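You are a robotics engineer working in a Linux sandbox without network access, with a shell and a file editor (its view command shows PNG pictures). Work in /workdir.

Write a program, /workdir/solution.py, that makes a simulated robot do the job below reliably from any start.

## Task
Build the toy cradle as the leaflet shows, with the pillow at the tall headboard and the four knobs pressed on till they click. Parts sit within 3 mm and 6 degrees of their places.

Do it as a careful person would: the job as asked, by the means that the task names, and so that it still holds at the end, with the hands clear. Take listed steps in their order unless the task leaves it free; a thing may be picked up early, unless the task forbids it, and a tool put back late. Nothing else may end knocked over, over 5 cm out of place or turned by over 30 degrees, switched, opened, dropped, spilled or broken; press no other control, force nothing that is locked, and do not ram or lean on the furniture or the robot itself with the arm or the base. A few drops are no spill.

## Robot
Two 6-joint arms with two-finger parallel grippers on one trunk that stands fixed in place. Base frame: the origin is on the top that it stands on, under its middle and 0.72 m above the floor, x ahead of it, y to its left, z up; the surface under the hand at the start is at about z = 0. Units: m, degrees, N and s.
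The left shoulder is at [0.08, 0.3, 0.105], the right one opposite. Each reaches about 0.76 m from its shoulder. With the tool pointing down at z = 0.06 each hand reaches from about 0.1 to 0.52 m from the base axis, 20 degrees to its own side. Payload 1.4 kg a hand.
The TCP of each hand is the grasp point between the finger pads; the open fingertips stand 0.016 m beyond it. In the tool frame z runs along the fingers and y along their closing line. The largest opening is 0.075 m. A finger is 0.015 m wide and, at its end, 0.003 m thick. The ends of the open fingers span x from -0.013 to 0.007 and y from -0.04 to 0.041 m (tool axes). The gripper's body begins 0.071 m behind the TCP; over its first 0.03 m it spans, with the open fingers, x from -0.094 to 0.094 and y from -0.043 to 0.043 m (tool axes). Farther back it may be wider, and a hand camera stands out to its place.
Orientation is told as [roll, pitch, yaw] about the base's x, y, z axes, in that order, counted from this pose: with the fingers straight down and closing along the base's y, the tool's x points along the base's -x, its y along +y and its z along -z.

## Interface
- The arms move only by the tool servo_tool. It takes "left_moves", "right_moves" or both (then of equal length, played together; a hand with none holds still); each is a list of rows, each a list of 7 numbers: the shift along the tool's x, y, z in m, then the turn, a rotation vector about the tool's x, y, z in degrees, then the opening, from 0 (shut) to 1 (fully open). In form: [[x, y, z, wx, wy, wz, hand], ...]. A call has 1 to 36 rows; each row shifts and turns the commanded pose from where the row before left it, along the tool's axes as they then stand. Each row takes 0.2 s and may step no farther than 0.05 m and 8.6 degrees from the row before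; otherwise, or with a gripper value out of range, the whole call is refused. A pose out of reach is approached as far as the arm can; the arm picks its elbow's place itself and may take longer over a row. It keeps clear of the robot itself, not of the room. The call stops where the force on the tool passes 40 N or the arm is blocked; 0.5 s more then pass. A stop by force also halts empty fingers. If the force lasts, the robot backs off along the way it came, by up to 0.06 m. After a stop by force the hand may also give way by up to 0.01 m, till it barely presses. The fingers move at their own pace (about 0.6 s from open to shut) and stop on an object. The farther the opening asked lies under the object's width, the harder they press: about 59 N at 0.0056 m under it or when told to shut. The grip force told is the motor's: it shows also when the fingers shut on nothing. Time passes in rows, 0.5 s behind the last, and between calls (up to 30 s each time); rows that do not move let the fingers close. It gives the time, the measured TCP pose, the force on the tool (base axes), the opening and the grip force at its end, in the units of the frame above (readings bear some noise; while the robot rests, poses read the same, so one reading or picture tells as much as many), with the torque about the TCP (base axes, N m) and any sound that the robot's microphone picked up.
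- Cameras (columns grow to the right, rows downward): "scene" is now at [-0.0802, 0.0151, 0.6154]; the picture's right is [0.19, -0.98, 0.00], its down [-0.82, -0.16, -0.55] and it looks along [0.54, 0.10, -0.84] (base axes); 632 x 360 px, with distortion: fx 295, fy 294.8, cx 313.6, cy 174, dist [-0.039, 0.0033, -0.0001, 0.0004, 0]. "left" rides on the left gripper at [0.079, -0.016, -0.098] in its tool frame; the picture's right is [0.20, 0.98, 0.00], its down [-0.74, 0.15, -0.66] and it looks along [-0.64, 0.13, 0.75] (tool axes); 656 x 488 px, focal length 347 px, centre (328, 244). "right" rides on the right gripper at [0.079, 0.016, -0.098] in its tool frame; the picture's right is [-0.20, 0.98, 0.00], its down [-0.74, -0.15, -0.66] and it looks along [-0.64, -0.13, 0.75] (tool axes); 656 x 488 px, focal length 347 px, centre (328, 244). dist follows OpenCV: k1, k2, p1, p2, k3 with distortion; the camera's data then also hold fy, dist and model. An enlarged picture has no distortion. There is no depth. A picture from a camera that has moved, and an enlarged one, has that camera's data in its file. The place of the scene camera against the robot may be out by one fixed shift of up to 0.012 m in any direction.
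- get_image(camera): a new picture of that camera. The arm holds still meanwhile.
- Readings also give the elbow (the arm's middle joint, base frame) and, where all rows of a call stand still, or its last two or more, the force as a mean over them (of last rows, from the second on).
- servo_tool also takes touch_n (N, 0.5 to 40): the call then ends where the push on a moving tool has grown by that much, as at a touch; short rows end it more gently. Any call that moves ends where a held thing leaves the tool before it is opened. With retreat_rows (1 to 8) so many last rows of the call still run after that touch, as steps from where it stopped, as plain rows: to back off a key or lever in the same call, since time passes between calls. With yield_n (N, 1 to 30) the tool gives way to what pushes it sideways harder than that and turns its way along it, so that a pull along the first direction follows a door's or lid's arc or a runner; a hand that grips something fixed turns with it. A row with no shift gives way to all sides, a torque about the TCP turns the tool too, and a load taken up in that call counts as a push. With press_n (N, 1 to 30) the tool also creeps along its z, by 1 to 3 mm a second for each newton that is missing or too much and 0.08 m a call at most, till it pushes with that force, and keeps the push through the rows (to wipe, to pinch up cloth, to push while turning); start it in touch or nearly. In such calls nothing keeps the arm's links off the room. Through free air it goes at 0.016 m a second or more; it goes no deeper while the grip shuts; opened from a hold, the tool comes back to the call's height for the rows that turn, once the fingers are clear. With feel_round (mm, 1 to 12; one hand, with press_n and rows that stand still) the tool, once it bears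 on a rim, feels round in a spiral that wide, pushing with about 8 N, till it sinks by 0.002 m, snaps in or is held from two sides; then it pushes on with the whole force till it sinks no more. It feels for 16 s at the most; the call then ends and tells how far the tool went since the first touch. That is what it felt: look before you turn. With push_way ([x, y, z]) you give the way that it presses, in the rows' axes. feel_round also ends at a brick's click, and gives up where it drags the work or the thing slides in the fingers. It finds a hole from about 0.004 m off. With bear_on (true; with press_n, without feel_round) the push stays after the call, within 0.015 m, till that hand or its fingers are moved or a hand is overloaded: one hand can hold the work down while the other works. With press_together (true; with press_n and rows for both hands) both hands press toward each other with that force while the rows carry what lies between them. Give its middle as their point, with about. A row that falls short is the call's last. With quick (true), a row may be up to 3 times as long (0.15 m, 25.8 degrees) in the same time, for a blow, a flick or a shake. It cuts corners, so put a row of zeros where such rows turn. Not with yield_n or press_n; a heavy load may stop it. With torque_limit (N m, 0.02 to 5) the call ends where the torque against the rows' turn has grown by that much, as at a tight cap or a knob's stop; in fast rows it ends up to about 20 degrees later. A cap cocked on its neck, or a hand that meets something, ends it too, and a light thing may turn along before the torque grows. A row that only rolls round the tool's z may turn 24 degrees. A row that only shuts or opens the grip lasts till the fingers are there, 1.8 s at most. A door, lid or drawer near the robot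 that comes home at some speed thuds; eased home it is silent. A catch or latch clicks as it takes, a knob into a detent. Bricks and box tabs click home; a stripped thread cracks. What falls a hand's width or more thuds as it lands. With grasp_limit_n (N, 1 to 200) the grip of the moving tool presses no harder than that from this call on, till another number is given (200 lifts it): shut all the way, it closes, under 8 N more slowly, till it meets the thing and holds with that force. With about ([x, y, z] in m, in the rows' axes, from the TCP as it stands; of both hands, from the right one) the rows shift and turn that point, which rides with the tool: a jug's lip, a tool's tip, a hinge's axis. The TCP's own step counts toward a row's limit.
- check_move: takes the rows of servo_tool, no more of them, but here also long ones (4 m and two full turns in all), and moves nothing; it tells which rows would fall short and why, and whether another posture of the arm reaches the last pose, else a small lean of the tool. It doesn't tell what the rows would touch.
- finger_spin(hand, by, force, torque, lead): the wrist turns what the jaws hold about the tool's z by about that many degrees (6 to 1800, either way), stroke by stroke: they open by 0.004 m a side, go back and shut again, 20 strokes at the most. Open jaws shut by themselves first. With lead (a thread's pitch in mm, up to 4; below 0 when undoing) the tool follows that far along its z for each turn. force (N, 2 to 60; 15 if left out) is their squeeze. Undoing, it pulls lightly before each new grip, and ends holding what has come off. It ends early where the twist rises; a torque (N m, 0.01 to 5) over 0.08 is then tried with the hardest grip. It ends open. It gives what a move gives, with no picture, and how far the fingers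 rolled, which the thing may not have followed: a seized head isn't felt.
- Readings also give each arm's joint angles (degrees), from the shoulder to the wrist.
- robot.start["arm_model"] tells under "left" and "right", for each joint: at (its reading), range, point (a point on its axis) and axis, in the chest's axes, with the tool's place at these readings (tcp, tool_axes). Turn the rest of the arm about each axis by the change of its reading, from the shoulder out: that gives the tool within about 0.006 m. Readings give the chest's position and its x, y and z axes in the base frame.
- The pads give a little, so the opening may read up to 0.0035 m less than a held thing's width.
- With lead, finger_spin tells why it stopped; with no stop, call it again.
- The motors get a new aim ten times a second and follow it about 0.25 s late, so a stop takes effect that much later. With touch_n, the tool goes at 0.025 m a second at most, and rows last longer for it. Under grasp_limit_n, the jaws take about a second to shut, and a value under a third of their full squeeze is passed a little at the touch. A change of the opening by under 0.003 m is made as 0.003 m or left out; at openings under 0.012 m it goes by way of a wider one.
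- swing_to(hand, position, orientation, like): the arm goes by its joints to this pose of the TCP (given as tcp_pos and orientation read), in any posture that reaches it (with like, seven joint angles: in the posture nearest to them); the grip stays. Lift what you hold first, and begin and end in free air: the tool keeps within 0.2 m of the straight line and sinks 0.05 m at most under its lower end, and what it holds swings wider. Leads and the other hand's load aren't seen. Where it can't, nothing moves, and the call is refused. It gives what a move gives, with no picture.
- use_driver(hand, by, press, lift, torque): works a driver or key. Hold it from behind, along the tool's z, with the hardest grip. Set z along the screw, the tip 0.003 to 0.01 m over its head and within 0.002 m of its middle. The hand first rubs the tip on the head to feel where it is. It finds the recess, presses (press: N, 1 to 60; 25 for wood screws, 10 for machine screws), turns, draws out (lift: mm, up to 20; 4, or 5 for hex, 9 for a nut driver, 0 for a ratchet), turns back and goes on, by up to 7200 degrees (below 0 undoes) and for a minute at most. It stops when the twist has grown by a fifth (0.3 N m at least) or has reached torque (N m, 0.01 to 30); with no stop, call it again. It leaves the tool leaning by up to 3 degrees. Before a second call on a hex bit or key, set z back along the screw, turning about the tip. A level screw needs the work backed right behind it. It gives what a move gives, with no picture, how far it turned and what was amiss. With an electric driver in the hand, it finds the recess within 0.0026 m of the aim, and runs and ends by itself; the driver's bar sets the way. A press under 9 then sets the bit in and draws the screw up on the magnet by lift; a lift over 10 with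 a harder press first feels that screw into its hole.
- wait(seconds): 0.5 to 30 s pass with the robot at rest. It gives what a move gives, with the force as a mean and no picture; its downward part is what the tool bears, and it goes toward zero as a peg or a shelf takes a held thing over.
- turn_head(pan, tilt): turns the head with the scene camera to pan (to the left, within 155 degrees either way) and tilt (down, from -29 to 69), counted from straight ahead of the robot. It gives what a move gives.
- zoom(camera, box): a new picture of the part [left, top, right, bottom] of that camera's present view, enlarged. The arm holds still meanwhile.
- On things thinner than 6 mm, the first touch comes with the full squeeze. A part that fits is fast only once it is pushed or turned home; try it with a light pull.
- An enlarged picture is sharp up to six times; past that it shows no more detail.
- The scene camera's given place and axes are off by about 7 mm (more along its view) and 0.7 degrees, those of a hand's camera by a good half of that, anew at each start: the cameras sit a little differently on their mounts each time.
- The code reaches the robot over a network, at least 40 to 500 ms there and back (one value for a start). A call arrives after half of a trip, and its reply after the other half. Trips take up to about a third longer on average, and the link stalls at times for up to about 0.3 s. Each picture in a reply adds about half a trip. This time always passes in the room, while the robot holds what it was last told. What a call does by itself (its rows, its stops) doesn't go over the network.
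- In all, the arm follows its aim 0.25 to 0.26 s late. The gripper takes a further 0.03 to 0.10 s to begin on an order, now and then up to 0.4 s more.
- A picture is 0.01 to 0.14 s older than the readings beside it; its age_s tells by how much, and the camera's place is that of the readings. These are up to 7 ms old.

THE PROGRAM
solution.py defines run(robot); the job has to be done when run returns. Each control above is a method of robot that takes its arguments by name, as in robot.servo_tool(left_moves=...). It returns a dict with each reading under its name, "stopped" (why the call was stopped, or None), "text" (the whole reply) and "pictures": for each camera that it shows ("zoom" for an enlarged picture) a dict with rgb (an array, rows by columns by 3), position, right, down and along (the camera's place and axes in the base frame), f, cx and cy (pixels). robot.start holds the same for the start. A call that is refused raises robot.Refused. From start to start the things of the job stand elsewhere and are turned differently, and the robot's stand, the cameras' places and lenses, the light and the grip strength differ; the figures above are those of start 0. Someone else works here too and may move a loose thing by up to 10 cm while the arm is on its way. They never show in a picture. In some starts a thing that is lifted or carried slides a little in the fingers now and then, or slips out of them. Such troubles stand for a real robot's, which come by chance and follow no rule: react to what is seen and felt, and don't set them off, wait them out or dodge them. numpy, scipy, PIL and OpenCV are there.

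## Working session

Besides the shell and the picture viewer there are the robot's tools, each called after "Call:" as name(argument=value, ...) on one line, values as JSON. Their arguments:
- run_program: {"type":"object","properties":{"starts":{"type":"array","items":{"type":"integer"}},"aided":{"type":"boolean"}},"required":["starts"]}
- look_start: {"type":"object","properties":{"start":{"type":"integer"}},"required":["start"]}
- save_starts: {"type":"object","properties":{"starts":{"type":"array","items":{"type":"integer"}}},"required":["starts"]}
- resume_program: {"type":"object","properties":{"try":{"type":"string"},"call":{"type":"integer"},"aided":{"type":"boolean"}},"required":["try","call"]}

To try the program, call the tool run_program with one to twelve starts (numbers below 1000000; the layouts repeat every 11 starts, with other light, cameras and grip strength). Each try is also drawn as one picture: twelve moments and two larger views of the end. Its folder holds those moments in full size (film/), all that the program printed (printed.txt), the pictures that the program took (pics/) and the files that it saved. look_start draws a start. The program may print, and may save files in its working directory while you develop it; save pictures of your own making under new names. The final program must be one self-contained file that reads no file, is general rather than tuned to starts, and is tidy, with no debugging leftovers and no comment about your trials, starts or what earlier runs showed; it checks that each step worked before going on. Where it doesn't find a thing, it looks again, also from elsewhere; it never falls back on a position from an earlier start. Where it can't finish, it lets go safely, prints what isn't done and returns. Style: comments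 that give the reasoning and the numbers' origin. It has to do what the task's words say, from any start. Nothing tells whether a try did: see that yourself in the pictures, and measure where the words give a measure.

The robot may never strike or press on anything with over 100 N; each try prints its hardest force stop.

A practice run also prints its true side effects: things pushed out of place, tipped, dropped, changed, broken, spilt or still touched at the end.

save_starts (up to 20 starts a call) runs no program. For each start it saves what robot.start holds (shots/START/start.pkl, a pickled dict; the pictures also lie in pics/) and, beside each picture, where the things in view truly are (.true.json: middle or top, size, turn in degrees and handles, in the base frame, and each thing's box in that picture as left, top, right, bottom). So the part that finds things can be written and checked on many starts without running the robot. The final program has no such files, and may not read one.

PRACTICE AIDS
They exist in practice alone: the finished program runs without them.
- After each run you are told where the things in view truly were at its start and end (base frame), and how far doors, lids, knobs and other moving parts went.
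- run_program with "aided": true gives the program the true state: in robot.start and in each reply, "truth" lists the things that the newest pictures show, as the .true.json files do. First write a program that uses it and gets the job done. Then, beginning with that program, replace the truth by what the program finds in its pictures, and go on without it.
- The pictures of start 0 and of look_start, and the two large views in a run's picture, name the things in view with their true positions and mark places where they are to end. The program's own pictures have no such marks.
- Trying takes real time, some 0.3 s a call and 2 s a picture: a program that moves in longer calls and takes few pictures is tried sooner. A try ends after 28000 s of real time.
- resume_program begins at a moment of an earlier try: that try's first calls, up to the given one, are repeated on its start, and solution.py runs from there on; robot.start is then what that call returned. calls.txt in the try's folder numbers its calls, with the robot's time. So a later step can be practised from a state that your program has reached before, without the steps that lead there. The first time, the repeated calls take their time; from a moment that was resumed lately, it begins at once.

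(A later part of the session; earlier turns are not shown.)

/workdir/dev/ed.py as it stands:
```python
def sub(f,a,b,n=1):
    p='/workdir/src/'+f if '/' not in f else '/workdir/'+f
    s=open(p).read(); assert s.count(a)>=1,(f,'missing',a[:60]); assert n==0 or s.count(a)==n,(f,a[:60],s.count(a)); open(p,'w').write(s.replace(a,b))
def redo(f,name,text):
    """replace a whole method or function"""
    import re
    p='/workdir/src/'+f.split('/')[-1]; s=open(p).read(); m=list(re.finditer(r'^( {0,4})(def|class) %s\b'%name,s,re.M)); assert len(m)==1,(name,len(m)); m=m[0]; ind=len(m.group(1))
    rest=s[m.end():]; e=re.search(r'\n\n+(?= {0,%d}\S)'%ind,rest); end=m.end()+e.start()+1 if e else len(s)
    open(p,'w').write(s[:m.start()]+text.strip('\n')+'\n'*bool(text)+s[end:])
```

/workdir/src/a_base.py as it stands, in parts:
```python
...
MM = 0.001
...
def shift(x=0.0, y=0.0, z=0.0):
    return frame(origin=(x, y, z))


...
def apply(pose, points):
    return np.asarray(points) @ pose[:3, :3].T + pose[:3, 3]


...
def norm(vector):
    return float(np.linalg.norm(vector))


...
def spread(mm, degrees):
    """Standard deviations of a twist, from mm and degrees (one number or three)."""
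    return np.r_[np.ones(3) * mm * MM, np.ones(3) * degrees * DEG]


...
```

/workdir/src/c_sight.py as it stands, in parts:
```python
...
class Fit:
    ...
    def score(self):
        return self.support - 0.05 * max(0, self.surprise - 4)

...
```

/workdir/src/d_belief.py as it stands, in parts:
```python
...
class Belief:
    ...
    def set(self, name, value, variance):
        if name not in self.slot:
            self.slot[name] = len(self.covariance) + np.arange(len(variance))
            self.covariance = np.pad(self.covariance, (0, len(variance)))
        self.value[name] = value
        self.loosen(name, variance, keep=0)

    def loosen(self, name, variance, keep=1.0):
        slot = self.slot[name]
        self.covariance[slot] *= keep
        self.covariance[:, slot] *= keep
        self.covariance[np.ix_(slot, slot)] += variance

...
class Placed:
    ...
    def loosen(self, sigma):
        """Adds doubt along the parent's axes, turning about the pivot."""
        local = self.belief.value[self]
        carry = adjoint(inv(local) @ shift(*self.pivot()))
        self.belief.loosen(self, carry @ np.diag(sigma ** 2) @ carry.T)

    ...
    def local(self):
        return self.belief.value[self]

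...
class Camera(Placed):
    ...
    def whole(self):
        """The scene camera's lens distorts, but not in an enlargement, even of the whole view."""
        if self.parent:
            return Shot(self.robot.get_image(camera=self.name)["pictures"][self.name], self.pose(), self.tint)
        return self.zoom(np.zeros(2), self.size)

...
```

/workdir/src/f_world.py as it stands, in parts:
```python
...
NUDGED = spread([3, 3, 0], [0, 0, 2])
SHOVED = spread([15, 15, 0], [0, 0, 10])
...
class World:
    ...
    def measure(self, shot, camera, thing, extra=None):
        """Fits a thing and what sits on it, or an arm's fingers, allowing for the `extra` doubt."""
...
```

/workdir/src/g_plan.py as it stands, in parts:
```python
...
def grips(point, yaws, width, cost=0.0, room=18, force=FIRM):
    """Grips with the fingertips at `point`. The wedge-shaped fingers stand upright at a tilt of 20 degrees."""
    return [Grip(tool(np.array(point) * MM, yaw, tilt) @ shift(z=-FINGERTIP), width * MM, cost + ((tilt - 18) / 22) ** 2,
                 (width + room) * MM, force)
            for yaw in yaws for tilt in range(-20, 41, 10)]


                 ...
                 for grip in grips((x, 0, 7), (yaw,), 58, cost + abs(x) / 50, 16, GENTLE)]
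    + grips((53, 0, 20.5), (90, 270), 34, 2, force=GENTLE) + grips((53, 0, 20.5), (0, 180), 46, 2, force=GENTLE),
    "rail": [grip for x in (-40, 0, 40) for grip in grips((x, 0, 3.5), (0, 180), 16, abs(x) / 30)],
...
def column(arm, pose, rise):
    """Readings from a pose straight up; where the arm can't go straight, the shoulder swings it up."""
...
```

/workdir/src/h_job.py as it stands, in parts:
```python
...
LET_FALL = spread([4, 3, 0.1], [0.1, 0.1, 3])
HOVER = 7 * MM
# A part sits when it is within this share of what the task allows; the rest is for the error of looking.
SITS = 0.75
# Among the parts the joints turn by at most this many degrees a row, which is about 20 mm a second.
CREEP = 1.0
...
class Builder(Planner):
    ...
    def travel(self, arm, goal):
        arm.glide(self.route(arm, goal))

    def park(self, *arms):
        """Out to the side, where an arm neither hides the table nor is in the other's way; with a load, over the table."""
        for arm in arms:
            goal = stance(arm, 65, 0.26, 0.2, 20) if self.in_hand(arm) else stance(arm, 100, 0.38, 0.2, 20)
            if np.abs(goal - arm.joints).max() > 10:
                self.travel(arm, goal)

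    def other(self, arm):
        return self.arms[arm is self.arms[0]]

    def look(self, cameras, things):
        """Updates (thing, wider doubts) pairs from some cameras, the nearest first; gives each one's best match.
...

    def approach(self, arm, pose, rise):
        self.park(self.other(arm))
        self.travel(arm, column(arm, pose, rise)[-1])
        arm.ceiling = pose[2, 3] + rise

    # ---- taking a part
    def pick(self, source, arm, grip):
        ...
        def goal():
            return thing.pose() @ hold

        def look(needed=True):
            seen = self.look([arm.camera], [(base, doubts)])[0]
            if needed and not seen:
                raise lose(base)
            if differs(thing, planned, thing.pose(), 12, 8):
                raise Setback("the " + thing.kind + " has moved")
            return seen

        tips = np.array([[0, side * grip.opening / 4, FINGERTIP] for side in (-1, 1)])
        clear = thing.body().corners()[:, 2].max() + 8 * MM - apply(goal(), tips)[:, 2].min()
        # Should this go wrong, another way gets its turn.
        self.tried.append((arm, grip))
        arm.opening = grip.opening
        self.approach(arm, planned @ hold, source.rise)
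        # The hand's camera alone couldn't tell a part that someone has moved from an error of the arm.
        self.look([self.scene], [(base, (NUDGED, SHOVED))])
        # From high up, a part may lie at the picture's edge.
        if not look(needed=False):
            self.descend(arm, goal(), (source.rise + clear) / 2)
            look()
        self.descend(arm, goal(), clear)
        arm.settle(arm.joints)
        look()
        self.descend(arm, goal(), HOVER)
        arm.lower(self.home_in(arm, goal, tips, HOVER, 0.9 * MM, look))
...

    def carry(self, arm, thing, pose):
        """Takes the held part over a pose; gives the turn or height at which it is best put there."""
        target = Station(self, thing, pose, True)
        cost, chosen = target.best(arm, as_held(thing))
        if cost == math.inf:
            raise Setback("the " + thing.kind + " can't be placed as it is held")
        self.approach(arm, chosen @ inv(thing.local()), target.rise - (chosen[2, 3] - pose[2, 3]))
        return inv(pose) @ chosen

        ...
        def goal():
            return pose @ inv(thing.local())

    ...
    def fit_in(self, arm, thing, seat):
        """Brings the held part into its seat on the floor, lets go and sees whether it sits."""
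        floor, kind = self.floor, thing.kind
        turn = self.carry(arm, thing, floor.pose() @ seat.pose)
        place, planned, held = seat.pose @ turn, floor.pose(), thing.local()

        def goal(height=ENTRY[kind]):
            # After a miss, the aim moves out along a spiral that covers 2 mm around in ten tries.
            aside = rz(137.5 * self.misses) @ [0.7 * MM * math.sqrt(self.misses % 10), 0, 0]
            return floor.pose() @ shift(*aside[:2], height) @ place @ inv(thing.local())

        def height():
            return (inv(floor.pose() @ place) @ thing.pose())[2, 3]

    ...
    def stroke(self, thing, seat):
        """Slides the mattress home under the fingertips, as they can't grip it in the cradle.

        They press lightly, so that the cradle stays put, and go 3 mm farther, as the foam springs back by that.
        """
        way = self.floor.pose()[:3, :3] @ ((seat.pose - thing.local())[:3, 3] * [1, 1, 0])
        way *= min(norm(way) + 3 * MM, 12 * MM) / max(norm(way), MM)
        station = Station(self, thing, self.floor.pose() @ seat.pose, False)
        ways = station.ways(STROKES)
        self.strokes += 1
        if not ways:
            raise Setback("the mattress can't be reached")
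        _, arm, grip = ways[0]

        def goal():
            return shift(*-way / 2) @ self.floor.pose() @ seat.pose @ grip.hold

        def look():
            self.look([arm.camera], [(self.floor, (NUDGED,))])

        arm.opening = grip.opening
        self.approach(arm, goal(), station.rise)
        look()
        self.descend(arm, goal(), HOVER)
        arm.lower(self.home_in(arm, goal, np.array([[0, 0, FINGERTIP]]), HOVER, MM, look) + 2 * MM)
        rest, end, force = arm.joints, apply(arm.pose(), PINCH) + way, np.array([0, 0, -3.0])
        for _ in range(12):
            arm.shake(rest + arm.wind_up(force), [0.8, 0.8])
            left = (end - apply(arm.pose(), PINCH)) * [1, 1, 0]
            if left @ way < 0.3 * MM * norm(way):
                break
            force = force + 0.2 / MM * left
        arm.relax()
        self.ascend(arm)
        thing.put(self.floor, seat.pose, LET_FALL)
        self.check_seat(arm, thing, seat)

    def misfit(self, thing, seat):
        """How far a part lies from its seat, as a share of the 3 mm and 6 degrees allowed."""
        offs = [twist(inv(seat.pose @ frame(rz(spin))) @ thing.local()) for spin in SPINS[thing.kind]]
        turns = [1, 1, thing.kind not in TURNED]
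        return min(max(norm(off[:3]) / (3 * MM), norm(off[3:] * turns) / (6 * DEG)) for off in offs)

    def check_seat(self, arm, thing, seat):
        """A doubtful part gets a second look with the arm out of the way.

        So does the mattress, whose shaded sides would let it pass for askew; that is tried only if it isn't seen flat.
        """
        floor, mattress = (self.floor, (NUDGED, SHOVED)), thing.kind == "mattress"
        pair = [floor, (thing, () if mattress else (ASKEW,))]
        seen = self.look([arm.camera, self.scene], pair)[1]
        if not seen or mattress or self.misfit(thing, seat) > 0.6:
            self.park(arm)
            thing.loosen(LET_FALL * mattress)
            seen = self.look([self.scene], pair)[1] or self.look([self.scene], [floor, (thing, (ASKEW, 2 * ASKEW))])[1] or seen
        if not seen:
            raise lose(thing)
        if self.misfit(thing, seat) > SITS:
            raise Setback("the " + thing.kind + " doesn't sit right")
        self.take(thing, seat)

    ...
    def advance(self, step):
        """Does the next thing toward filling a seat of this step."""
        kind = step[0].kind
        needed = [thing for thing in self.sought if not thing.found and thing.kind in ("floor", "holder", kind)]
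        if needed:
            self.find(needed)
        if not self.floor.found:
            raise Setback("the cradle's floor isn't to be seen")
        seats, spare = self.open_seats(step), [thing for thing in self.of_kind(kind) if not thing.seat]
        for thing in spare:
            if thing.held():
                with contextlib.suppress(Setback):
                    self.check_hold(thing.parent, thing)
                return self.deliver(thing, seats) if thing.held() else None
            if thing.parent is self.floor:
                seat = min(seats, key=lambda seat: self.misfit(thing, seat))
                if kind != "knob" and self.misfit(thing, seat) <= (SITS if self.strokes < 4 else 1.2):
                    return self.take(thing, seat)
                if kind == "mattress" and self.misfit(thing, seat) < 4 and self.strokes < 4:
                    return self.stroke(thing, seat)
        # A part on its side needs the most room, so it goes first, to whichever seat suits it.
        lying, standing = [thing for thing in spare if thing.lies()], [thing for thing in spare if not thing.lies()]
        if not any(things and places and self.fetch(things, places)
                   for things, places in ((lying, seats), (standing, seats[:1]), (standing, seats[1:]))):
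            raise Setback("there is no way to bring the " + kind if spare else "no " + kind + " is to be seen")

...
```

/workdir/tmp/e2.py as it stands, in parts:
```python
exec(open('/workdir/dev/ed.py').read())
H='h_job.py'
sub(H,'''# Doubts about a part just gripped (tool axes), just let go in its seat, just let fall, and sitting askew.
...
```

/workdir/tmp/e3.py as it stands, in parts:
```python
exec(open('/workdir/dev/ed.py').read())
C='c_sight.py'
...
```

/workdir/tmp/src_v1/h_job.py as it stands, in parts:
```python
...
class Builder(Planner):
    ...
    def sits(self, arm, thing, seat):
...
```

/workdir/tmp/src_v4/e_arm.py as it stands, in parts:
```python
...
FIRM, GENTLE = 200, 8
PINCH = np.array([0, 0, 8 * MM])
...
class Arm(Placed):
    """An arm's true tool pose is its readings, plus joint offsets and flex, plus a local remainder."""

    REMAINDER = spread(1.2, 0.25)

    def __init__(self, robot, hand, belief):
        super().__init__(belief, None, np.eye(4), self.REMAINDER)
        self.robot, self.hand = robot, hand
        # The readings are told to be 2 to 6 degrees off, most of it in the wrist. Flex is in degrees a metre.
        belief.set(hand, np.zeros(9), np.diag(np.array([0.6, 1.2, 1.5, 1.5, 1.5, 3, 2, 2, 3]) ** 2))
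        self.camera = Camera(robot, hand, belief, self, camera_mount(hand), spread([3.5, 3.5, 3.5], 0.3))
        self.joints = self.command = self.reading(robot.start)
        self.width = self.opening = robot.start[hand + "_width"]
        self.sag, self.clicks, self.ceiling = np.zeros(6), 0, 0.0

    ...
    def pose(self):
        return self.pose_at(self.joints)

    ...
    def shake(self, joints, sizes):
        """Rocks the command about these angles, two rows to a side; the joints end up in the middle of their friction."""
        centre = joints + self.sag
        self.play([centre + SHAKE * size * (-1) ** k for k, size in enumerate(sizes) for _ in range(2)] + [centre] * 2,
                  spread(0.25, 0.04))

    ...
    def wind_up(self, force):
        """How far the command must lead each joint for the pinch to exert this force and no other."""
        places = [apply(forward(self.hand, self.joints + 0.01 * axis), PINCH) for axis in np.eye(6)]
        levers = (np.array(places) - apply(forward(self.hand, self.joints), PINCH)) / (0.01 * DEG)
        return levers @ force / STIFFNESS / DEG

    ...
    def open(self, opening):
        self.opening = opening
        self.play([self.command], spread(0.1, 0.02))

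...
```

```bash
cd /workdir; cp -r src tmp/src_v5; cat > tmp/e1.py <<'E'
exec(open('/workdir/dev/ed.py').read())
sub('e_arm.py','''    REMAINDER = spread(1.2, 0.25)
''','''    REMAINDER = spread(1.2, 0.25)
    # The readings are told to be 2 to 6 degrees off, most of it in the wrist. Flex is in degrees a metre.
    CALIBRATION = np.diag(np.array([0.6, 1.2, 1.5, 1.5, 1.5, 3, 2, 2, 3]) ** 2)
''')
sub('e_arm.py','''        # The readings are told to be 2 to 6 degrees off, most of it in the wrist. Flex is in degrees a metre.
        belief.set(hand, np.zeros(9), np.diag(np.array([0.6, 1.2, 1.5, 1.5, 1.5, 3, 2, 2, 3]) ** 2))
''','''        belief.set(hand, np.zeros(9), self.CALIBRATION)
''')
sub('h_job.py','''    def approach(self, arm, pose, rise):
        self.park(self.other(arm))
        self.travel(arm, column(arm, pose, rise)[-1])
        arm.ceiling = pose[2, 3] + rise
''','''    def approach(self, arm, pose, rise, landmark):
        """Goes to some height over a pose, and sees whether the thing there has stayed in its place meanwhile.

        The hand's camera alone couldn't tell a thing that someone has moved from an error of the arm in this
        posture. So the head's camera looks first; if the hand's then disagrees, the arm is to blame.
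        """
        self.park(self.other(arm))
        self.travel(arm, column(arm, pose, rise)[-1])
        arm.ceiling = pose[2, 3] + rise
        if self.look([self.scene], [(landmark, (NUDGED, SHOVED))])[0]:
            fit = self.measure(arm.camera.whole(), arm.camera, landmark)
            if fit.score() < 0.8 or fit.surprise > 3:
                self.belief.loosen(arm.hand, arm.CALIBRATION / 2)
''')
sub('h_job.py','''        self.approach(arm, planned @ hold, source.rise)
        # The hand's camera alone couldn't tell a part that someone has moved from an error of the arm.
        self.look([self.scene], [(base, (NUDGED, SHOVED))])
''','''        self.approach(arm, planned @ hold, source.rise, base)
''')
sub('h_job.py','''    def carry(self, arm, thing, pose):''','''    def carry(self, arm, thing, pose, landmark=None):''')
sub('h_job.py','''target.rise - (chosen[2, 3] - pose[2, 3]))''','''target.rise - (chosen[2, 3] - pose[2, 3]), landmark)''')
sub('h_job.py','''        if self.look([self.scene], [(landmark, (NUDGED, SHOVED))])[0]:''','''        if landmark and self.look([self.scene], [(landmark, (NUDGED, SHOVED))])[0]:''')
sub('h_job.py','''        floor, kind = self.floor, thing.kind
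        turn = self.carry(arm, thing, floor.pose() @ seat.pose)
        place, planned, held = seat.pose @ turn, floor.pose(), thing.local()
''','''        floor, kind, planned, held = self.floor, thing.kind, self.floor.pose(), thing.local()
        turn = self.carry(arm, thing, planned @ seat.pose, floor)
        place = shift(x=-LANDS * (kind == "mattress")) @ seat.pose @ turn
''')
sub('h_job.py','''HOVER = 7 * MM
''','''HOVER = 7 * MM
# Let fall between the spindles, the mattress lands this much toward its pillow.
LANDS = 1.2 * MM
''')
sub('h_job.py','''        self.approach(arm, goal(), station.rise)
''','''        self.approach(arm, goal(), station.rise, self.floor)
''')
sub('h_job.py','''        rest, end, force = arm.joints, apply(arm.pose(), PINCH) + way, np.array([0, 0, -3.0])
        for _ in range(12):
            arm.shake(rest + arm.wind_up(force), [0.8, 0.8])
            left = (end - apply(arm.pose(), PINCH)) * [1, 1, 0]
            if left @ way < 0.3 * MM * norm(way):
                break
            force = force + 0.2 / MM * left
''','''        rest, end, force = arm.joints, apply(arm.pose(), PINCH) + way - [0, 0, MM], np.array([0, 0, -3.5])
        for _ in range(12):
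            arm.shake(rest + arm.wind_up(force), [0.8, 0.8])
            left = end - apply(arm.pose(), PINCH)
            if left @ way < 0.3 * MM * norm(way):
                break
            force = np.clip(force + 0.2 / MM * left, -6, [6, 6, -3])
''')
sub('h_job.py','''        way *= min(norm(way) + 3 * MM, 12 * MM) / max(norm(way), MM)''','''        way *= min(norm(way) + 3 * MM, 13 * MM) / max(norm(way), MM)''')
sub('h_job.py','''        if self.misfit(thing, seat) > SITS:
''','''        if self.misfit(thing, seat) > self.allowance(thing):
''')
sub('h_job.py','''    def check_seat(self, arm, thing, seat):''','''    def allowance(self, thing):
        """The misfit at which a part sits. The mattress is the hardest to measure, and a stroke may not better it."""
        return (0.62, 0.62, SITS, SITS, 0.9, 0.9, 1.2)[self.strokes] if thing.kind == "mattress" else SITS

    def check_seat(self, arm, thing, seat):''')
sub('h_job.py','''self.misfit(thing, seat) <= (SITS if self.strokes < 4 else 1.2):''','''self.misfit(thing, seat) <= self.allowance(thing):''')
sub('h_job.py','''self.misfit(thing, seat) < 4 and self.strokes < 4:''','''self.misfit(thing, seat) < 4 and self.strokes < 6:''')
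sub('g_plan.py','''grips((53, 0, 20.5), (90, 270), 34, 2, force=GENTLE) + grips((53, 0, 20.5), (0, 180), 46, 2, force=GENTLE)''','''grips((53, 0, 20.5), (90, 270), 34, 3, force=GENTLE) + grips((53, 0, 20.5), (0, 180), 46, 3, force=GENTLE)''')
E
python3 tmp/e1.py; rm -f dev/resume.txt; python3 build.py dev
```

```text
2075 lines
```

Call:
run_program(starts=[22,23,24,25,26,27], aided=true)

```text
start 22: the program ran to its end; ended at 1662 s after 719 calls; force stops 0; side effects: none; picture: runs/030_start22/film.png
truly, at the start (base frame, m): cradle floor middle [0.342, 0.091, 0.018], turned -1.0 degrees; headboard middle [0.299, 0.378, 0.054], turned -103.0 degrees; footboard middle [0.288, 0.33, 0.053], turned -103.0 degrees; spindle middle [0.248, 0.287, 0.048], turned -103.0 degrees; spindle middle [0.306, 0.274, 0.048], turned -103.0 degrees; spindle middle [0.238, 0.243, 0.048], turned -103.0 degrees; spindle middle [0.296, 0.229, 0.048], turned -103.0 degrees; cradle mattress middle [0.378, -0.371, 0.013], turned -5.0 degrees; cradle rail middle [0.163, 0.007, 0.005], turned 52.0 degrees; cradle rail middle [0.197, -0.204, 0.005], turned 67.0 degrees; cradle knob middle [0.367, -0.189, 0.012], turned 168.0 degrees; cradle knob middle [0.314, -0.223, 0.012], turned -59.0 degrees; cradle knob middle [0.427, -0.188, 0.012], turned 143.0 degrees; cradle knob middle [0.322, -0.271, 0.012], turned -168.0 degrees; peg holder middle [0.283, 0.309, 0.008], turned -103.0 degrees; soother middle [0.438, 0.44, 0.015], turned -90.0 degrees
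truly, at the end (base frame, m): cradle floor middle [0.342, 0.091, 0.018], turned -1.0 degrees; headboard middle [0.258, 0.093, 0.074], turned 179.0 degrees; footboard middle [0.426, 0.089, 0.073], turned 179.0 degrees; spindle middle [0.313, 0.046, 0.068], turned -151.0 degrees; spindle middle [0.369, 0.046, 0.068], turned -166.0 degrees; spindle middle [0.315, 0.137, 0.068], turned -121.0 degrees; spindle middle [0.37, 0.136, 0.068], turned -121.0 degrees; cradle mattress middle [0.341, 0.091, 0.049], turned -1.0 degrees; cradle rail middle [0.341, 0.046, 0.107], turned -1.0 degrees; cradle rail middle [0.342, 0.136, 0.107], turned 179.0 degrees; cradle knob middle [0.427, 0.134, 0.124], turned -145.0 degrees; cradle knob middle [0.425, 0.044, 0.124], turned -30.0 degrees; cradle knob middle [0.259, 0.138, 0.124], turned -171.0 degrees; cradle knob middle [0.257, 0.048, 0.124], turned -110.0 degrees; right doll leg middle [0.27, 0.505, 0.016], turned -90.0 degrees; left doll leg middle [0.346, 0.505, 0.016], turned -90.0 degrees
The cradle is built.

start 23: the program ran to its end; ended at 2834 s after 1126 calls; force stops 0; side effects: none; picture: runs/030_start23/film.png
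truly, at the start (base frame, m): cradle floor middle [0.273, -0.191, 0.018], turned 0.0 degrees; headboard middle [0.206, 0.078, 0.054], turned -122.0 degrees; footboard middle [0.179, 0.036, 0.053], turned -122.0 degrees; spindle middle [0.127, 0.01, 0.048], turned -122.0 degrees; spindle middle [0.177, -0.023, 0.048], turned -122.0 degrees; spindle middle [0.102, -0.029, 0.048], turned -122.0 degrees; spindle middle [0.152, -0.061, 0.048], turned -122.0 degrees; cradle mattress middle [0.59, -0.474, 0.013], turned -7.0 degrees; cradle rail middle [0.415, -0.138, 0.005], turned 97.0 degrees; cradle rail middle [0.262, -0.396, 0.005], turned 9.0 degrees; cradle knob middle [0.337, -0.343, 0.012], turned -24.0 degrees; cradle knob middle [0.391, -0.42, 0.012], turned 62.0 degrees; steel weight middle [0.388, 0.28, 0.025], turned -90.0 degrees; steel weight middle [0.388, 0.32, 0.025], turned -90.0 degrees; voice drum middle [0.388, 0.235, 0.025], turned -90.0 degrees; parts holder middle [0.388, 0.255, 0.006], turned -90.0 degrees
truly, at the end (base frame, m): cradle floor middle [0.272, -0.192, 0.018], turned 1.0 degrees; headboard middle [0.188, -0.193, 0.074], turned -180.0 degrees; footboard middle [0.356, -0.191, 0.073], turned -179.0 degrees; spindle middle [0.3, -0.236, 0.068], turned -179.0 degrees; spindle middle [0.299, -0.147, 0.068], turned -164.0 degrees; spindle middle [0.244, -0.237, 0.068], turned -179.0 degrees; spindle middle [0.243, -0.147, 0.068], turned -149.0 degrees; cradle mattress middle [0.272, -0.192, 0.049], turned 1.0 degrees; cradle rail middle [0.272, -0.147, 0.107], turned 1.0 degrees; cradle rail middle [0.273, -0.237, 0.107], turned 1.0 degrees; cradle knob middle [0.356, -0.236, 0.124], turned 4.0 degrees; cradle knob middle [0.391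, -0.42, 0.012], turned 62.0 degrees; cradle knob middle [0.252, -0.394, 0.01], turned -128.0 degrees; cradle knob middle [0.355, -0.146, 0.124], turned -20.0 degrees; doll head middle [0.228, 0.675, 0.03], turned -90.0 degrees; doll back middle [0.228, 0.775, 0.012], turned -90.0 degrees
Not done: knob not fitted, knob not fitted; the knob didn't find its seat

start 24: the program ran to its end; ended at 2427 s after 871 calls; force stops 0; side effects: none; picture: runs/030_start24/film.png
truly, at the start (base frame, m): cradle floor middle [0.254, 0.09, 0.018], turned 168.0 degrees; headboard middle [0.35, 0.382, 0.054], turned -117.0 degrees; footboard middle [0.327, 0.337, 0.053], turned -117.0 degrees; spindle middle [0.278, 0.306, 0.048], turned -117.0 degrees; spindle middle [0.332, 0.279, 0.048], turned -117.0 degrees; spindle middle [0.257, 0.265, 0.048], turned -117.0 degrees; spindle middle [0.311, 0.238, 0.048], turned -117.0 degrees; cradle mattress middle [0.555, -0.224, 0.013], turned -161.0 degrees; cradle rail middle [0.168, -0.132, 0.005], turned -132.0 degrees; cradle rail middle [0.273, -0.125, 0.005], turned -90.0 degrees; cradle knob middle [0.377, -0.121, 0.012], turned 40.0 degrees; cradle knob middle [0.385, -0.165, 0.012], turned -118.0 degrees; cradle knob middle [0.325, -0.151, 0.012], turned -126.0 degrees; cradle knob middle [0.352, -0.238, 0.012], turned 15.0 degrees; peg holder middle [0.318, 0.318, 0.008], turned -117.0 degrees; soother middle [0.388, 0.49, 0.015], turned -90.0 degrees
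truly, at the end (base frame, m): cradle floor middle [0.261, 0.096, 0.018], turned 162.0 degrees; headboard middle [0.341, 0.069, 0.074], turned 161.0 degrees; footboard middle [0.181, 0.122, 0.073], turned 162.0 degrees; spindle middle [0.221, 0.062, 0.068], turned 176.0 degrees; spindle middle [0.302, 0.129, 0.068], turned -153.0 degrees; spindle middle [0.249, 0.147, 0.068], turned -153.0 degrees; spindle middle [0.273, 0.044, 0.068], turned -169.0 degrees; cradle mattress middle [0.259, 0.096, 0.049], turned 162.0 degrees; cradle rail middle [0.247, 0.053, 0.107], turned -18.0 degrees; cradle rail middle [0.275, 0.138, 0.107], turned -18.0 degrees; cradle knob middle [0.326, 0.027, 0.124], turned 68.0 degrees; cradle knob middle [0.167, 0.08, 0.124], turned -76.0 degrees; cradle knob middle [0.355, 0.112, 0.124], turned -99.0 degrees; cradle knob middle [0.195, 0.165, 0.124], turned 73.0 degrees; right doll leg middle [0.22, 0.555, 0.016], turned -90.0 degrees; left doll leg middle [0.296, 0.555, 0.016], turned -90.0 degrees
Not done: spindle seems out of place, spindle seems out of place, mattress seems out of place

start 25: the program ran to its end; ended at 1731 s after 721 calls; force stops 0; side effects: none; picture: runs/030_start25/film.png
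truly, at the start (base frame, m): cradle floor middle [0.26, 0.126, 0.018], turned -165.0 degrees; headboard middle [0.315, 0.417, 0.054], turned -111.0 degrees; footboard middle [0.297, 0.371, 0.053], turned -111.0 degrees; spindle middle [0.251, 0.335, 0.048], turned -111.0 degrees; spindle middle [0.307, 0.313, 0.048], turned -111.0 degrees; spindle middle [0.235, 0.292, 0.048], turned -111.0 degrees; spindle middle [0.291, 0.27, 0.048], turned -111.0 degrees; cradle mattress middle [0.528, -0.276, 0.013], turned -57.0 degrees; cradle rail middle [0.191, -0.129, 0.005], turned -114.0 degrees; cradle rail middle [0.453, -0.087, 0.005], turned -116.0 degrees; cradle knob middle [0.337, -0.108, 0.012], turned 158.0 degrees; cradle knob middle [0.336, -0.224, 0.012], turned -38.0 degrees; cradle knob middle [0.365, -0.164, 0.012], turned -60.0 degrees; cradle knob middle [0.292, -0.276, 0.012], turned 29.0 degrees; peg holder middle [0.29, 0.351, 0.008], turned -111.0 degrees; soother middle [0.438, 0.49, 0.015], turned -90.0 degrees
truly, at the end (base frame, m): cradle floor middle [0.26, 0.127, 0.018], turned -165.0 degrees; headboard middle [0.179, 0.105, 0.074], turned -165.0 degrees; footboard middle [0.341, 0.148, 0.073], turned -165.0 degrees; spindle middle [0.221, 0.163, 0.068], turned -165.0 degrees; spindle middle [0.299, 0.091, 0.068], turned -166.0 degrees; spindle middle [0.244, 0.075, 0.068], turned -150.0 degrees; spindle middle [0.275, 0.177, 0.068], turned -135.0 degrees; cradle mattress middle [0.26, 0.127, 0.049], turned 15.0 degrees; cradle rail middle [0.248, 0.17, 0.107], turned 15.0 degrees; cradle rail middle [0.271, 0.083, 0.107], turned -165.0 degrees; cradle knob middle [0.329, 0.192, 0.124], turned -156.0 degrees; cradle knob middle [0.353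, 0.105, 0.124], turned 8.0 degrees; cradle knob middle [0.167, 0.148, 0.124], turned -16.0 degrees; cradle knob middle [0.191, 0.061, 0.124], turned 104.0 degrees; right doll leg middle [0.27, 0.555, 0.016], turned -90.0 degrees; left doll leg middle [0.346, 0.555, 0.016], turned -90.0 degrees
The cradle is built.

start 26: the program ran to its end; ended at 2137 s after 899 calls; force stops 0; side effects: none; picture: runs/030_start26/film.png
truly, at the start (base frame, m): cradle floor middle [0.361, 0.079, 0.018], turned 6.0 degrees; headboard middle [0.365, 0.357, 0.054], turned -111.0 degrees; footboard middle [0.348, 0.311, 0.053], turned -111.0 degrees; spindle middle [0.302, 0.275, 0.048], turned -111.0 degrees; spindle middle [0.358, 0.253, 0.048], turned -111.0 degrees; spindle middle [0.285, 0.232, 0.048], turned -111.0 degrees; spindle middle [0.341, 0.21, 0.048], turned -111.0 degrees; cradle mattress middle [0.507, -0.267, 0.013], turned -6.0 degrees; cradle rail middle [0.188, 0.197, 0.005], turned 86.0 degrees; cradle rail middle [0.2, -0.13, 0.005], turned -31.0 degrees; cradle knob middle [0.338, -0.135, 0.012], turned -52.0 degrees; cradle knob middle [0.319, -0.177, 0.012], turned 21.0 degrees; cradle knob middle [0.386, -0.255, 0.012], turned 111.0 degrees; cradle knob middle [0.242, -0.3, 0.012], turned 84.0 degrees; peg holder middle [0.34, 0.291, 0.008], turned -111.0 degrees; soother middle [0.388, 0.49, 0.015], turned -90.0 degrees
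truly, at the end (base frame, m): cradle floor middle [0.361, 0.079, 0.018], turned 6.0 degrees; headboard middle [0.277, 0.069, 0.074], turned -174.0 degrees; footboard middle [0.445, 0.088, 0.073], turned -174.0 degrees; spindle middle [0.384, 0.126, 0.068], turned -128.0 degrees; spindle middle [0.328, 0.12, 0.068], turned -144.0 degrees; spindle middle [0.339, 0.031, 0.068], turned -129.0 degrees; spindle middle [0.394, 0.037, 0.068], turned -144.0 degrees; cradle mattress middle [0.363, 0.079, 0.049], turned 6.0 degrees; cradle rail middle [0.366, 0.034, 0.107], turned 6.0 degrees; cradle rail middle [0.356, 0.123, 0.107], turned 6.0 degrees; cradle knob middle [0.44, 0.133, 0.124], turned -14.0 degrees; cradle knob middle [0.45, 0.043, 0.124], turned 42.0 degrees; cradle knob middle [0.273, 0.114, 0.124], turned 164.0 degrees; cradle knob middle [0.002, -0.149, 0.01], turned 7.0 degrees; right doll leg middle [0.22, 0.555, 0.016], turned -90.0 degrees; left doll leg middle [0.296, 0.555, 0.016], turned -90.0 degrees
Not done: knob not fitted; there is no way to bring the knob

start 27: the program ran to its end; ended at 1700 s after 715 calls; force stops 0; side effects: none; picture: runs/030_start27/film.png
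truly, at the start (base frame, m): cradle floor middle [0.397, -0.28, 0.018], turned 0.0 degrees; headboard middle [0.299, 0.153, 0.054], turned -126.0 degrees; footboard middle [0.27, 0.112, 0.053], turned -126.0 degrees; spindle middle [0.216, 0.089, 0.048], turned -126.0 degrees; spindle middle [0.265, 0.054, 0.048], turned -126.0 degrees; spindle middle [0.19, 0.052, 0.048], turned -126.0 degrees; spindle middle [0.238, 0.017, 0.048], turned -126.0 degrees; cradle mattress middle [0.472, -0.543, 0.013], turned -21.0 degrees; cradle rail middle [0.316, -0.064, 0.005], turned 168.0 degrees; cradle rail middle [0.218, -0.304, 0.005], turned -70.0 degrees; cradle knob middle [0.359, -0.409, 0.012], turned 109.0 degrees; cradle knob middle [0.26, -0.464, 0.012], turned -87.0 degrees; cradle knob middle [0.341, -0.498, 0.012], turned 76.0 degrees; voice drum middle [0.438, 0.285, 0.025], turned -90.0 degrees; steel weight middle [0.438, 0.33, 0.025], turned -90.0 degrees; left doll leg middle [0.346, 0.305, 0.016], turned -90.0 degrees
truly, at the end (base frame, m): cradle floor middle [0.397, -0.28, 0.018], turned 0.0 degrees; headboard middle [0.313, -0.28, 0.074], turned -180.0 degrees; footboard middle [0.481, -0.28, 0.073], turned -180.0 degrees; spindle middle [0.369, -0.235, 0.068], turned -180.0 degrees; spindle middle [0.425, -0.235, 0.068], turned -179.0 degrees; spindle middle [0.369, -0.325, 0.068], turned 165.0 degrees; spindle middle [0.425, -0.325, 0.068], turned 180.0 degrees; cradle mattress middle [0.399, -0.28, 0.049], turned 0.0 degrees; cradle rail middle [0.397, -0.325, 0.107], turned -180.0 degrees; cradle rail middle [0.397, -0.236, 0.107], turned 0.0 degrees; cradle knob middle [0.313, -0.325, 0.124], turned 123.0 degrees; cradle knob middle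 [0.481, -0.325, 0.124], turned -43.0 degrees; cradle knob middle [0.481, -0.235, 0.124], turned 108.0 degrees; cradle knob middle [0.313, -0.235, 0.124], turned 162.0 degrees; doll head middle [0.278, 0.725, 0.03], turned -90.0 degrees; doll back middle [0.278, 0.825, 0.012], turned -90.0 degrees
The cradle is built.
```

```bash
cd /workdir; ./sm 030
```

```text
== 030_start22 hfssssmrrkkkk worst misfit 0.42 snaps 4 ['719 END clock 1661.7 cpu 64']
    258 >> servo_tool None ['left hand out of reach, approached as far as the arm can: row 1 (row 1: joint 4 at its end (1 is at the shoulder); short by 0.003 m and 1.0 degr < PICK spindle left cost
== 030_start23 hfssssmrrkk worst misfit 0.21 snaps 2 ['1126 END clock 2833.6 cpu 148']
    620 !! sink Setback a part sticks above its seat  < FIT knob [ 84.
    646 >> servo_tool None ["right hand out of reach, approached as far as the arm can: row 3 (row 3: the arm would meet the robot's body; short by 0.003 m and 2.0 degrees)" < FIT knob [ 84.
    655 >> servo_tool None ["right hand out of reach, approached as far as the arm can: row 1 (row 1: the arm would meet the robot's body; short by 0.003 m and 1.0 degrees)" < FIT knob [ 84.
    661 >> servo_tool None ["right hand out of reach, approached as far as the arm can: row 1 (row 1: the arm would meet the robot's body; short by 0.003 m and 1.0 degrees)" < FIT knob [ 84.
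    663 >> servo_tool None ["right hand out of reach, approached as far as the arm can: row 1 (row 1: the arm would meet the robot's body; short by 0.003 m and 1.0 degrees)" < FIT knob [ 84.
    665 >> servo_tool None ["right hand out of reach, approached as far as the arm can: row 1 (row 1: the arm would meet the robot's body; short by 0.003 m and 1.0 degrees)" < FIT knob [ 84.
    668 !! fit_in Setback the knob didn't click  < FIT knob [ 84.
    704 >> servo_tool None ["right hand out of reach, approached as far as the arm can: row 3 (row 3: the arm would meet the robot's body; short by 0.003 m and 2.0 degrees)" < FIT knob [ 84.
    705 >> servo_tool None ["right hand out of reach, approached as far as the arm can: row 3 (row 3: the arm would meet the robot's body; short by 0.003 m and 2.0 degrees)" < FIT knob [ 84.
    706 >> servo_tool None ["right hand out of reach, approached as far as the arm can: row 3 (row 3: the arm would meet the robot's body; short by 0.003 m and 1.0 degrees)" < FIT knob [ 84.
    707 >> servo_tool None ["right hand out of reach, approached as far as the arm can: row 3 (row 3: the arm would meet the robot's body; short by 0.004 m and 2.0 degrees)" < FIT knob [ 84.
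    709 !! sink Setback a part sticks above its seat  < FIT knob [ 84.
    737 >> servo_tool None ["right hand out of reach, approached as far as the arm can: row 3 (row 3: the arm would meet the robot's body; short by 0.004 m and 2.0 degrees)" < FIT knob [ 84.
== 030_start24 hfssssmrrkkkk worst misfit 1.14 snaps 4 ['871 END clock 2426.5 cpu 85']
    348 !! check_seat Setback the mattress doesn't sit right  < FIT mattress [ 0.
    375 !! check_seat Setback the mattress doesn't sit right  < FIT mattress [ 0.
    405 !! check_seat Setback the mattress doesn't sit right  < FIT mattress [ 0.
    432 !! check_seat Setback the mattress doesn't sit right  < FIT mattress [ 0.
    456 !! check_seat Setback the mattress doesn't sit right  < FIT mattress [ 0.
    481 !! check_seat Setback the mattress doesn't sit right  < FIT mattress [ 0.
    871 NOTE audit ['spindle seems out of place', 'spindle seems out of place', 'mattress seems out of place'] < FIT knob [-84. -45.
== 030_start25 hfssssmrrkkkk worst misfit 0.36 snaps 4 ['721 END clock 1731.1 cpu 68']
== 030_start26 hfssssmrrkkk worst misfit 0.39 snaps 3 ['899 END clock 2136.5 cpu 97']
    444 !! pick Setback the rail isn't where it was  < PICK rail left cost
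    692 >> servo_tool stopped in row 17 (right hand): the held thing left the tool; the commanded pose is now the measured one ['stopped in row 17 (right hand): the held thi < PICK knob right cost
    692 !! pick Setback stopped in row 17 (right hand): the held thing left the tool; the commanded pose is now the measured one  < PICK knob right cost
    746 >> servo_tool stopped in row 2 (right hand): the arm was blocked; the commanded pose is now the measured one ['stops so far: 1', 'stopped in row 2 (right hand): the  < FIT knob [ 84.
    746 !! fit_in Setback stopped in row 2 (right hand): the arm was blocked; the commanded pose is now the measured one  < FIT knob [ 84.
    747 >> servo_tool None ['stops so far: 1'] < FIT knob [ 84.
    748 >> servo_tool None ['stops so far: 1'] < FIT knob [ 84.
    749 >> servo_tool None ['stops so far: 1'] < FIT knob [ 84.
    752 >> servo_tool None ['stops so far: 1'] < FIT knob [ 84.
    757 >> servo_tool None ['stops so far: 1'] < FIT knob [ 84.
    758 >> servo_tool None ['stops so far: 1'] < FIT knob [ 84.
    759 >> servo_tool None ['stops so far: 1'] < FIT knob [ 84.
    762 >> servo_tool None ['stops so far: 1'] < FIT knob [ 84.
== 030_start27 hfssssmrrkkkk worst misfit 0.39 snaps 4 ['715 END clock 1699.2 cpu 65']
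    23 seek knob False (499.0 591.0 0.0 yaw 0.0 lean 0.0) < 
    31 seek knob False (499.0 597.0 0.0 yaw 0.0 lean 0.0) < 
    147 !! home_in Setback the footboard has slid in the fingers  < FIT footboard [-84. 0.
```

```bash
cd /workdir; L=runs/030_start23/log.txt; awk '$1>=520' $L | grep -E "PICK|FIT|SET|SITS|!!|grasp|home_in|lower|sink|stopover|seek|snap" | cut -c1-150 | head -90
```

```text
 532   home_in left 6.6 miss [ 0.07 -0.18  0.04 -0.14] n 2
 535   lower 6.6 went 6.4 F [-0.9  0.6  0.8]
 536   grasp w 18.1 off [ 0.45  0.   -0.07  0.    0.3   0.  ]
 539 FIT knob [-84. -45. 112.]
 561   home_in left 6.6 miss [ 0.08 -0.42] n 5 hold [ 0.16 -0.11 -0.19  0.1   0.09 -0.08]
 564   lower 11.6 went 12.4 F [-0.8 -0.5  0.6]
 566   sink h 1.0 off [-0.23 -0.1  -0.89 -0.02 -0.49  0.06] F [0.1 0.4 1.1]
 570    >> servo_tool None ['heard: snap']
 574 SITS knob floor (272.3 -196.5 0.0 yaw 178.8 lean 0.0) TRUE [0.272, -0.192, 0.018] yaw 0.0 tilt 0 | TRUE [0.356, -0.146, 0.124] yaw -20.0 tilt 0
 574 PICK knob right cost 0.4 tilt 30 at [0.  0.  9.5] (295.5 -539.1 -0.0 yaw -0.2 lean 0.0)
 587   home_in left 7.2 miss [ 0.1   0.36 -0.11  0.57] n 2
 589   lower 7.2 went 8.1 F [-0.5  0.7  0.2]
 590   grasp w 18.2 off [-1.06 -0.   -0.71  0.   -0.12  0.  ]
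 593 FIT knob [ 84.  45. 112.]
 612   home_in left 6.0 miss [ 0.11 -0.29] n 4 hold [ 0.43 -0.06 -0.18  0.1   0.34 -0.09]
 614   lower 11.0 went 8.7 F [-0.2 -0.4  0.9]
 620 !! sink Setback a part sticks above its seat 
 625 FIT knob [ 84.  45. 112.]
 644   home_in left 6.3 miss [-0.37 -0.33] n 4 hold [ 0.47 -0.05 -0.26  0.1   0.55 -0.1 ]
 645   lower 11.3 went 11.8 F [-0.8  0.1 -0.2]
 647   sink h 3.0 off [-2.96 -1.33 -2.09  0.09  2.55  0.89] F [-0.1  0.8 -0.8]
 668 !! fit_in Setback the knob didn't click 
 672 FIT knob [ 84.  45. 112.]
 700   home_in left 7.3 miss [-0.01 -0.45] n 7 hold [ 0.47 -0.05 -0.27  0.15  0.57 -0.17]
 703   lower 12.3 went 11.9 F [-0.5  1.1 -1.2]
 709 !! sink Setback a part sticks above its seat 
 714 FIT knob [ 84.  45. 112.]
 733   home_in left 8.1 miss [ 0.22 -0.43] n 4 hold [ 0.5  -0.04 -0.31  0.15  0.56 -0.17]
 736   lower 13.1 went 13.3 F [-0.4  0.7 -1.1]
 741 !! sink Setback a part sticks above its seat 
 746 FIT knob [ 84.  45. 112.]
 762   home_in left 7.6 miss [0.39 0.15] n 3 hold [ 0.52 -0.04 -0.33  0.16  0.57 -0.19]
 766   lower 12.6 went 12.6 F [ 0.1  0.8 -0.9]
 772 !! sink Setback a part sticks above its seat 
 779 stopover 0.15268727360023038
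 779 SETDOWN knob (409.0 -480.0 0.0 yaw 180.0 lean 0.0)
 780 !! set_down Setback stopped in row 9 (right hand): the held thing left the tool; the commanded pose is now the measured one 
 786 seek knob True (376.5 -605.0 8.4 yaw 116.0 lean 83.4)
 788 stopover 10.337596779535577
 788 PICK knob right cost 5.7 tilt -50 at [-2.3   0.   13.07] (376.5 -605.0 8.4 yaw 116.0 lean 83.4)
 795 !! pick Setback the knob isn't where it was 
 802 seek knob True (376.1 -605.3 8.4 yaw 115.8 lean 83.4)
 804 stopover 10.335152114509217
 804 PICK knob right cost 5.1 tilt -60 at [-2.6  0.  13.5] (376.1 -605.3 8.4 yaw 115.8 lean 83.4)
 811 !! pick Setback the knob isn't where it was 
 818 seek knob True (374.6 -606.0 8.4 yaw 116.0 lean 83.4)
 820 stopover 10.331059736269916
 820 PICK knob right cost 5.7 tilt -50 at [-2.3   0.   13.07] (374.6 -606.0 8.4 yaw 116.0 lean 83.4)
 827 !! pick Setback the knob isn't where it was 
 834 seek knob True (374.6 -606.0 8.4 yaw 116.1 lean 83.4)
 835 stopover 10.33134379148716
 835 PICK knob right cost 5.1 tilt -60 at [-2.6  0.  13.5] (374.6 -606.0 8.4 yaw 116.1 lean 83.4)
 842 !! pick Setback the knob isn't where it was 
 849 seek knob True (374.6 -605.9 8.4 yaw 116.2 lean 83.4)
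 850 stopover 10.330305226930047
 850 PICK knob right cost 5.1 tilt -70 at [-2.82  0.   13.97] (374.6 -605.9 8.4 yaw 116.2 lean 83.4)
 866   home_in left 9.4 miss [-0.43  0.04 -0.43  0.05] n 4
 870   lower 9.4 went 13.6 F [-1.1 -0.1  0.1]
 871   grasp w 18.2 off [-3.26 -0.   -3.67 -0.   -0.82 -0.  ]
 874 FIT knob [ 84. -45. 112.]
 891   home_in left 3.5 miss [-0.03 -0.22] n 3 hold [ 1.02 -0.14 -0.09  0.02 -0.29  0.16]
 895   lower 8.5 went 4.6 F [ 1.4 -1.4 -0.5]
 899   home_in left 10.2 miss [-0.14 -0.17] n 1 hold [ 1.18 -0.12 -0.15 -0.01 -1.09  0.03]
 900   lower 15.2 went 7.0 F [ 0.2 -0.4 -0.4]
 916   home_in left 6.3 miss [-0.36  0.7 ] n 5 hold [ 1.21 -0.21 -0.07 -0.1  -1.68 -0.2 ]
 917   lower 11.3 went 5.1 F [ 1.1 -1.1  1.5]
 930   home_in left 6.4 miss [ 0.45 -0.22] n 4 hold [ 1.26 -0.26 -0.07 -0.2  -2.11 -0.5 ]
 933   lower 11.4 went 5.5 F [0.8 0.  1.1]
 934 !! fit_in Setback the knob didn't find its seat 
 939 FIT knob [ 84. -45. 112.]
 958   home_in left 5.0 miss [ 0.34 -0.58] n 4 hold [ 1.7  -0.09 -0.72 -0.39 -1.31  0.05]
 961   lower 10.0 went 4.5 F [-0.5 -2.5  0.6]
 968   home_in left 8.4 miss [-0.29 -0.22] n 2 hold [ 1.64 -0.09 -0.54 -0.44 -2.16  0.12]
 969   lower 13.4 went 5.2 F [ 0.3 -1.   1.6]
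 976   home_in left 7.9 miss [-0.57  0.12] n 2 hold [ 1.61 -0.09 -0.39 -0.55 -3.08  0.13]
 977   lower 12.9 went 5.7 F [-0.1 -0.3  0.4]
 990   home_in left 6.6 miss [ 0.17 -0.6 ] n 4 hold [ 1.54 -0.16 -0.13 -0.68 -3.76  0.11]
 991   lower 11.6 went 5.5 F [ 0.9 -0.8  0.8]
 992 !! fit_in Setback the knob didn't find its seat 
 997 FIT knob [ 84. -45. 112.]
1028   home_in left 7.3 miss [-0.32 -0.03] n 8 hold [ 1.63 -0.14 -0.14 -1.14 -4.    0.4 ]
1030   lower 12.3 went 5.0 F [ 0.8 -0.9  2.1]
1037   home_in left 6.7 miss [0.05 0.18] n 2 hold [ 1.61 -0.18 -0.07 -1.16 -4.18  0.36]
1038   lower 11.7 went 5.3 F [ 0.5 -0.3  1.7]
1042   home_in left 5.4 miss [-0.49  0.17] n 1 hold [ 1.56 -0.2   0.01 -1.19 -4.32  0.29]
1044   lower 10.4 went 4.7 F [ 1.1 -1.  -0.2]
1048   home_in left 8.2 miss [ 0.1  -0.31] n 1 hold [ 1.54 -0.22  0.1  -1.23 -4.42  0.27]
1050   lower 13.2 went 6.4 F [ 0.5 -0.8  0.2]
1051 !! fit_in Setback the knob didn't find its seat 
1056 FIT knob [ 84. -45. 112.]
```

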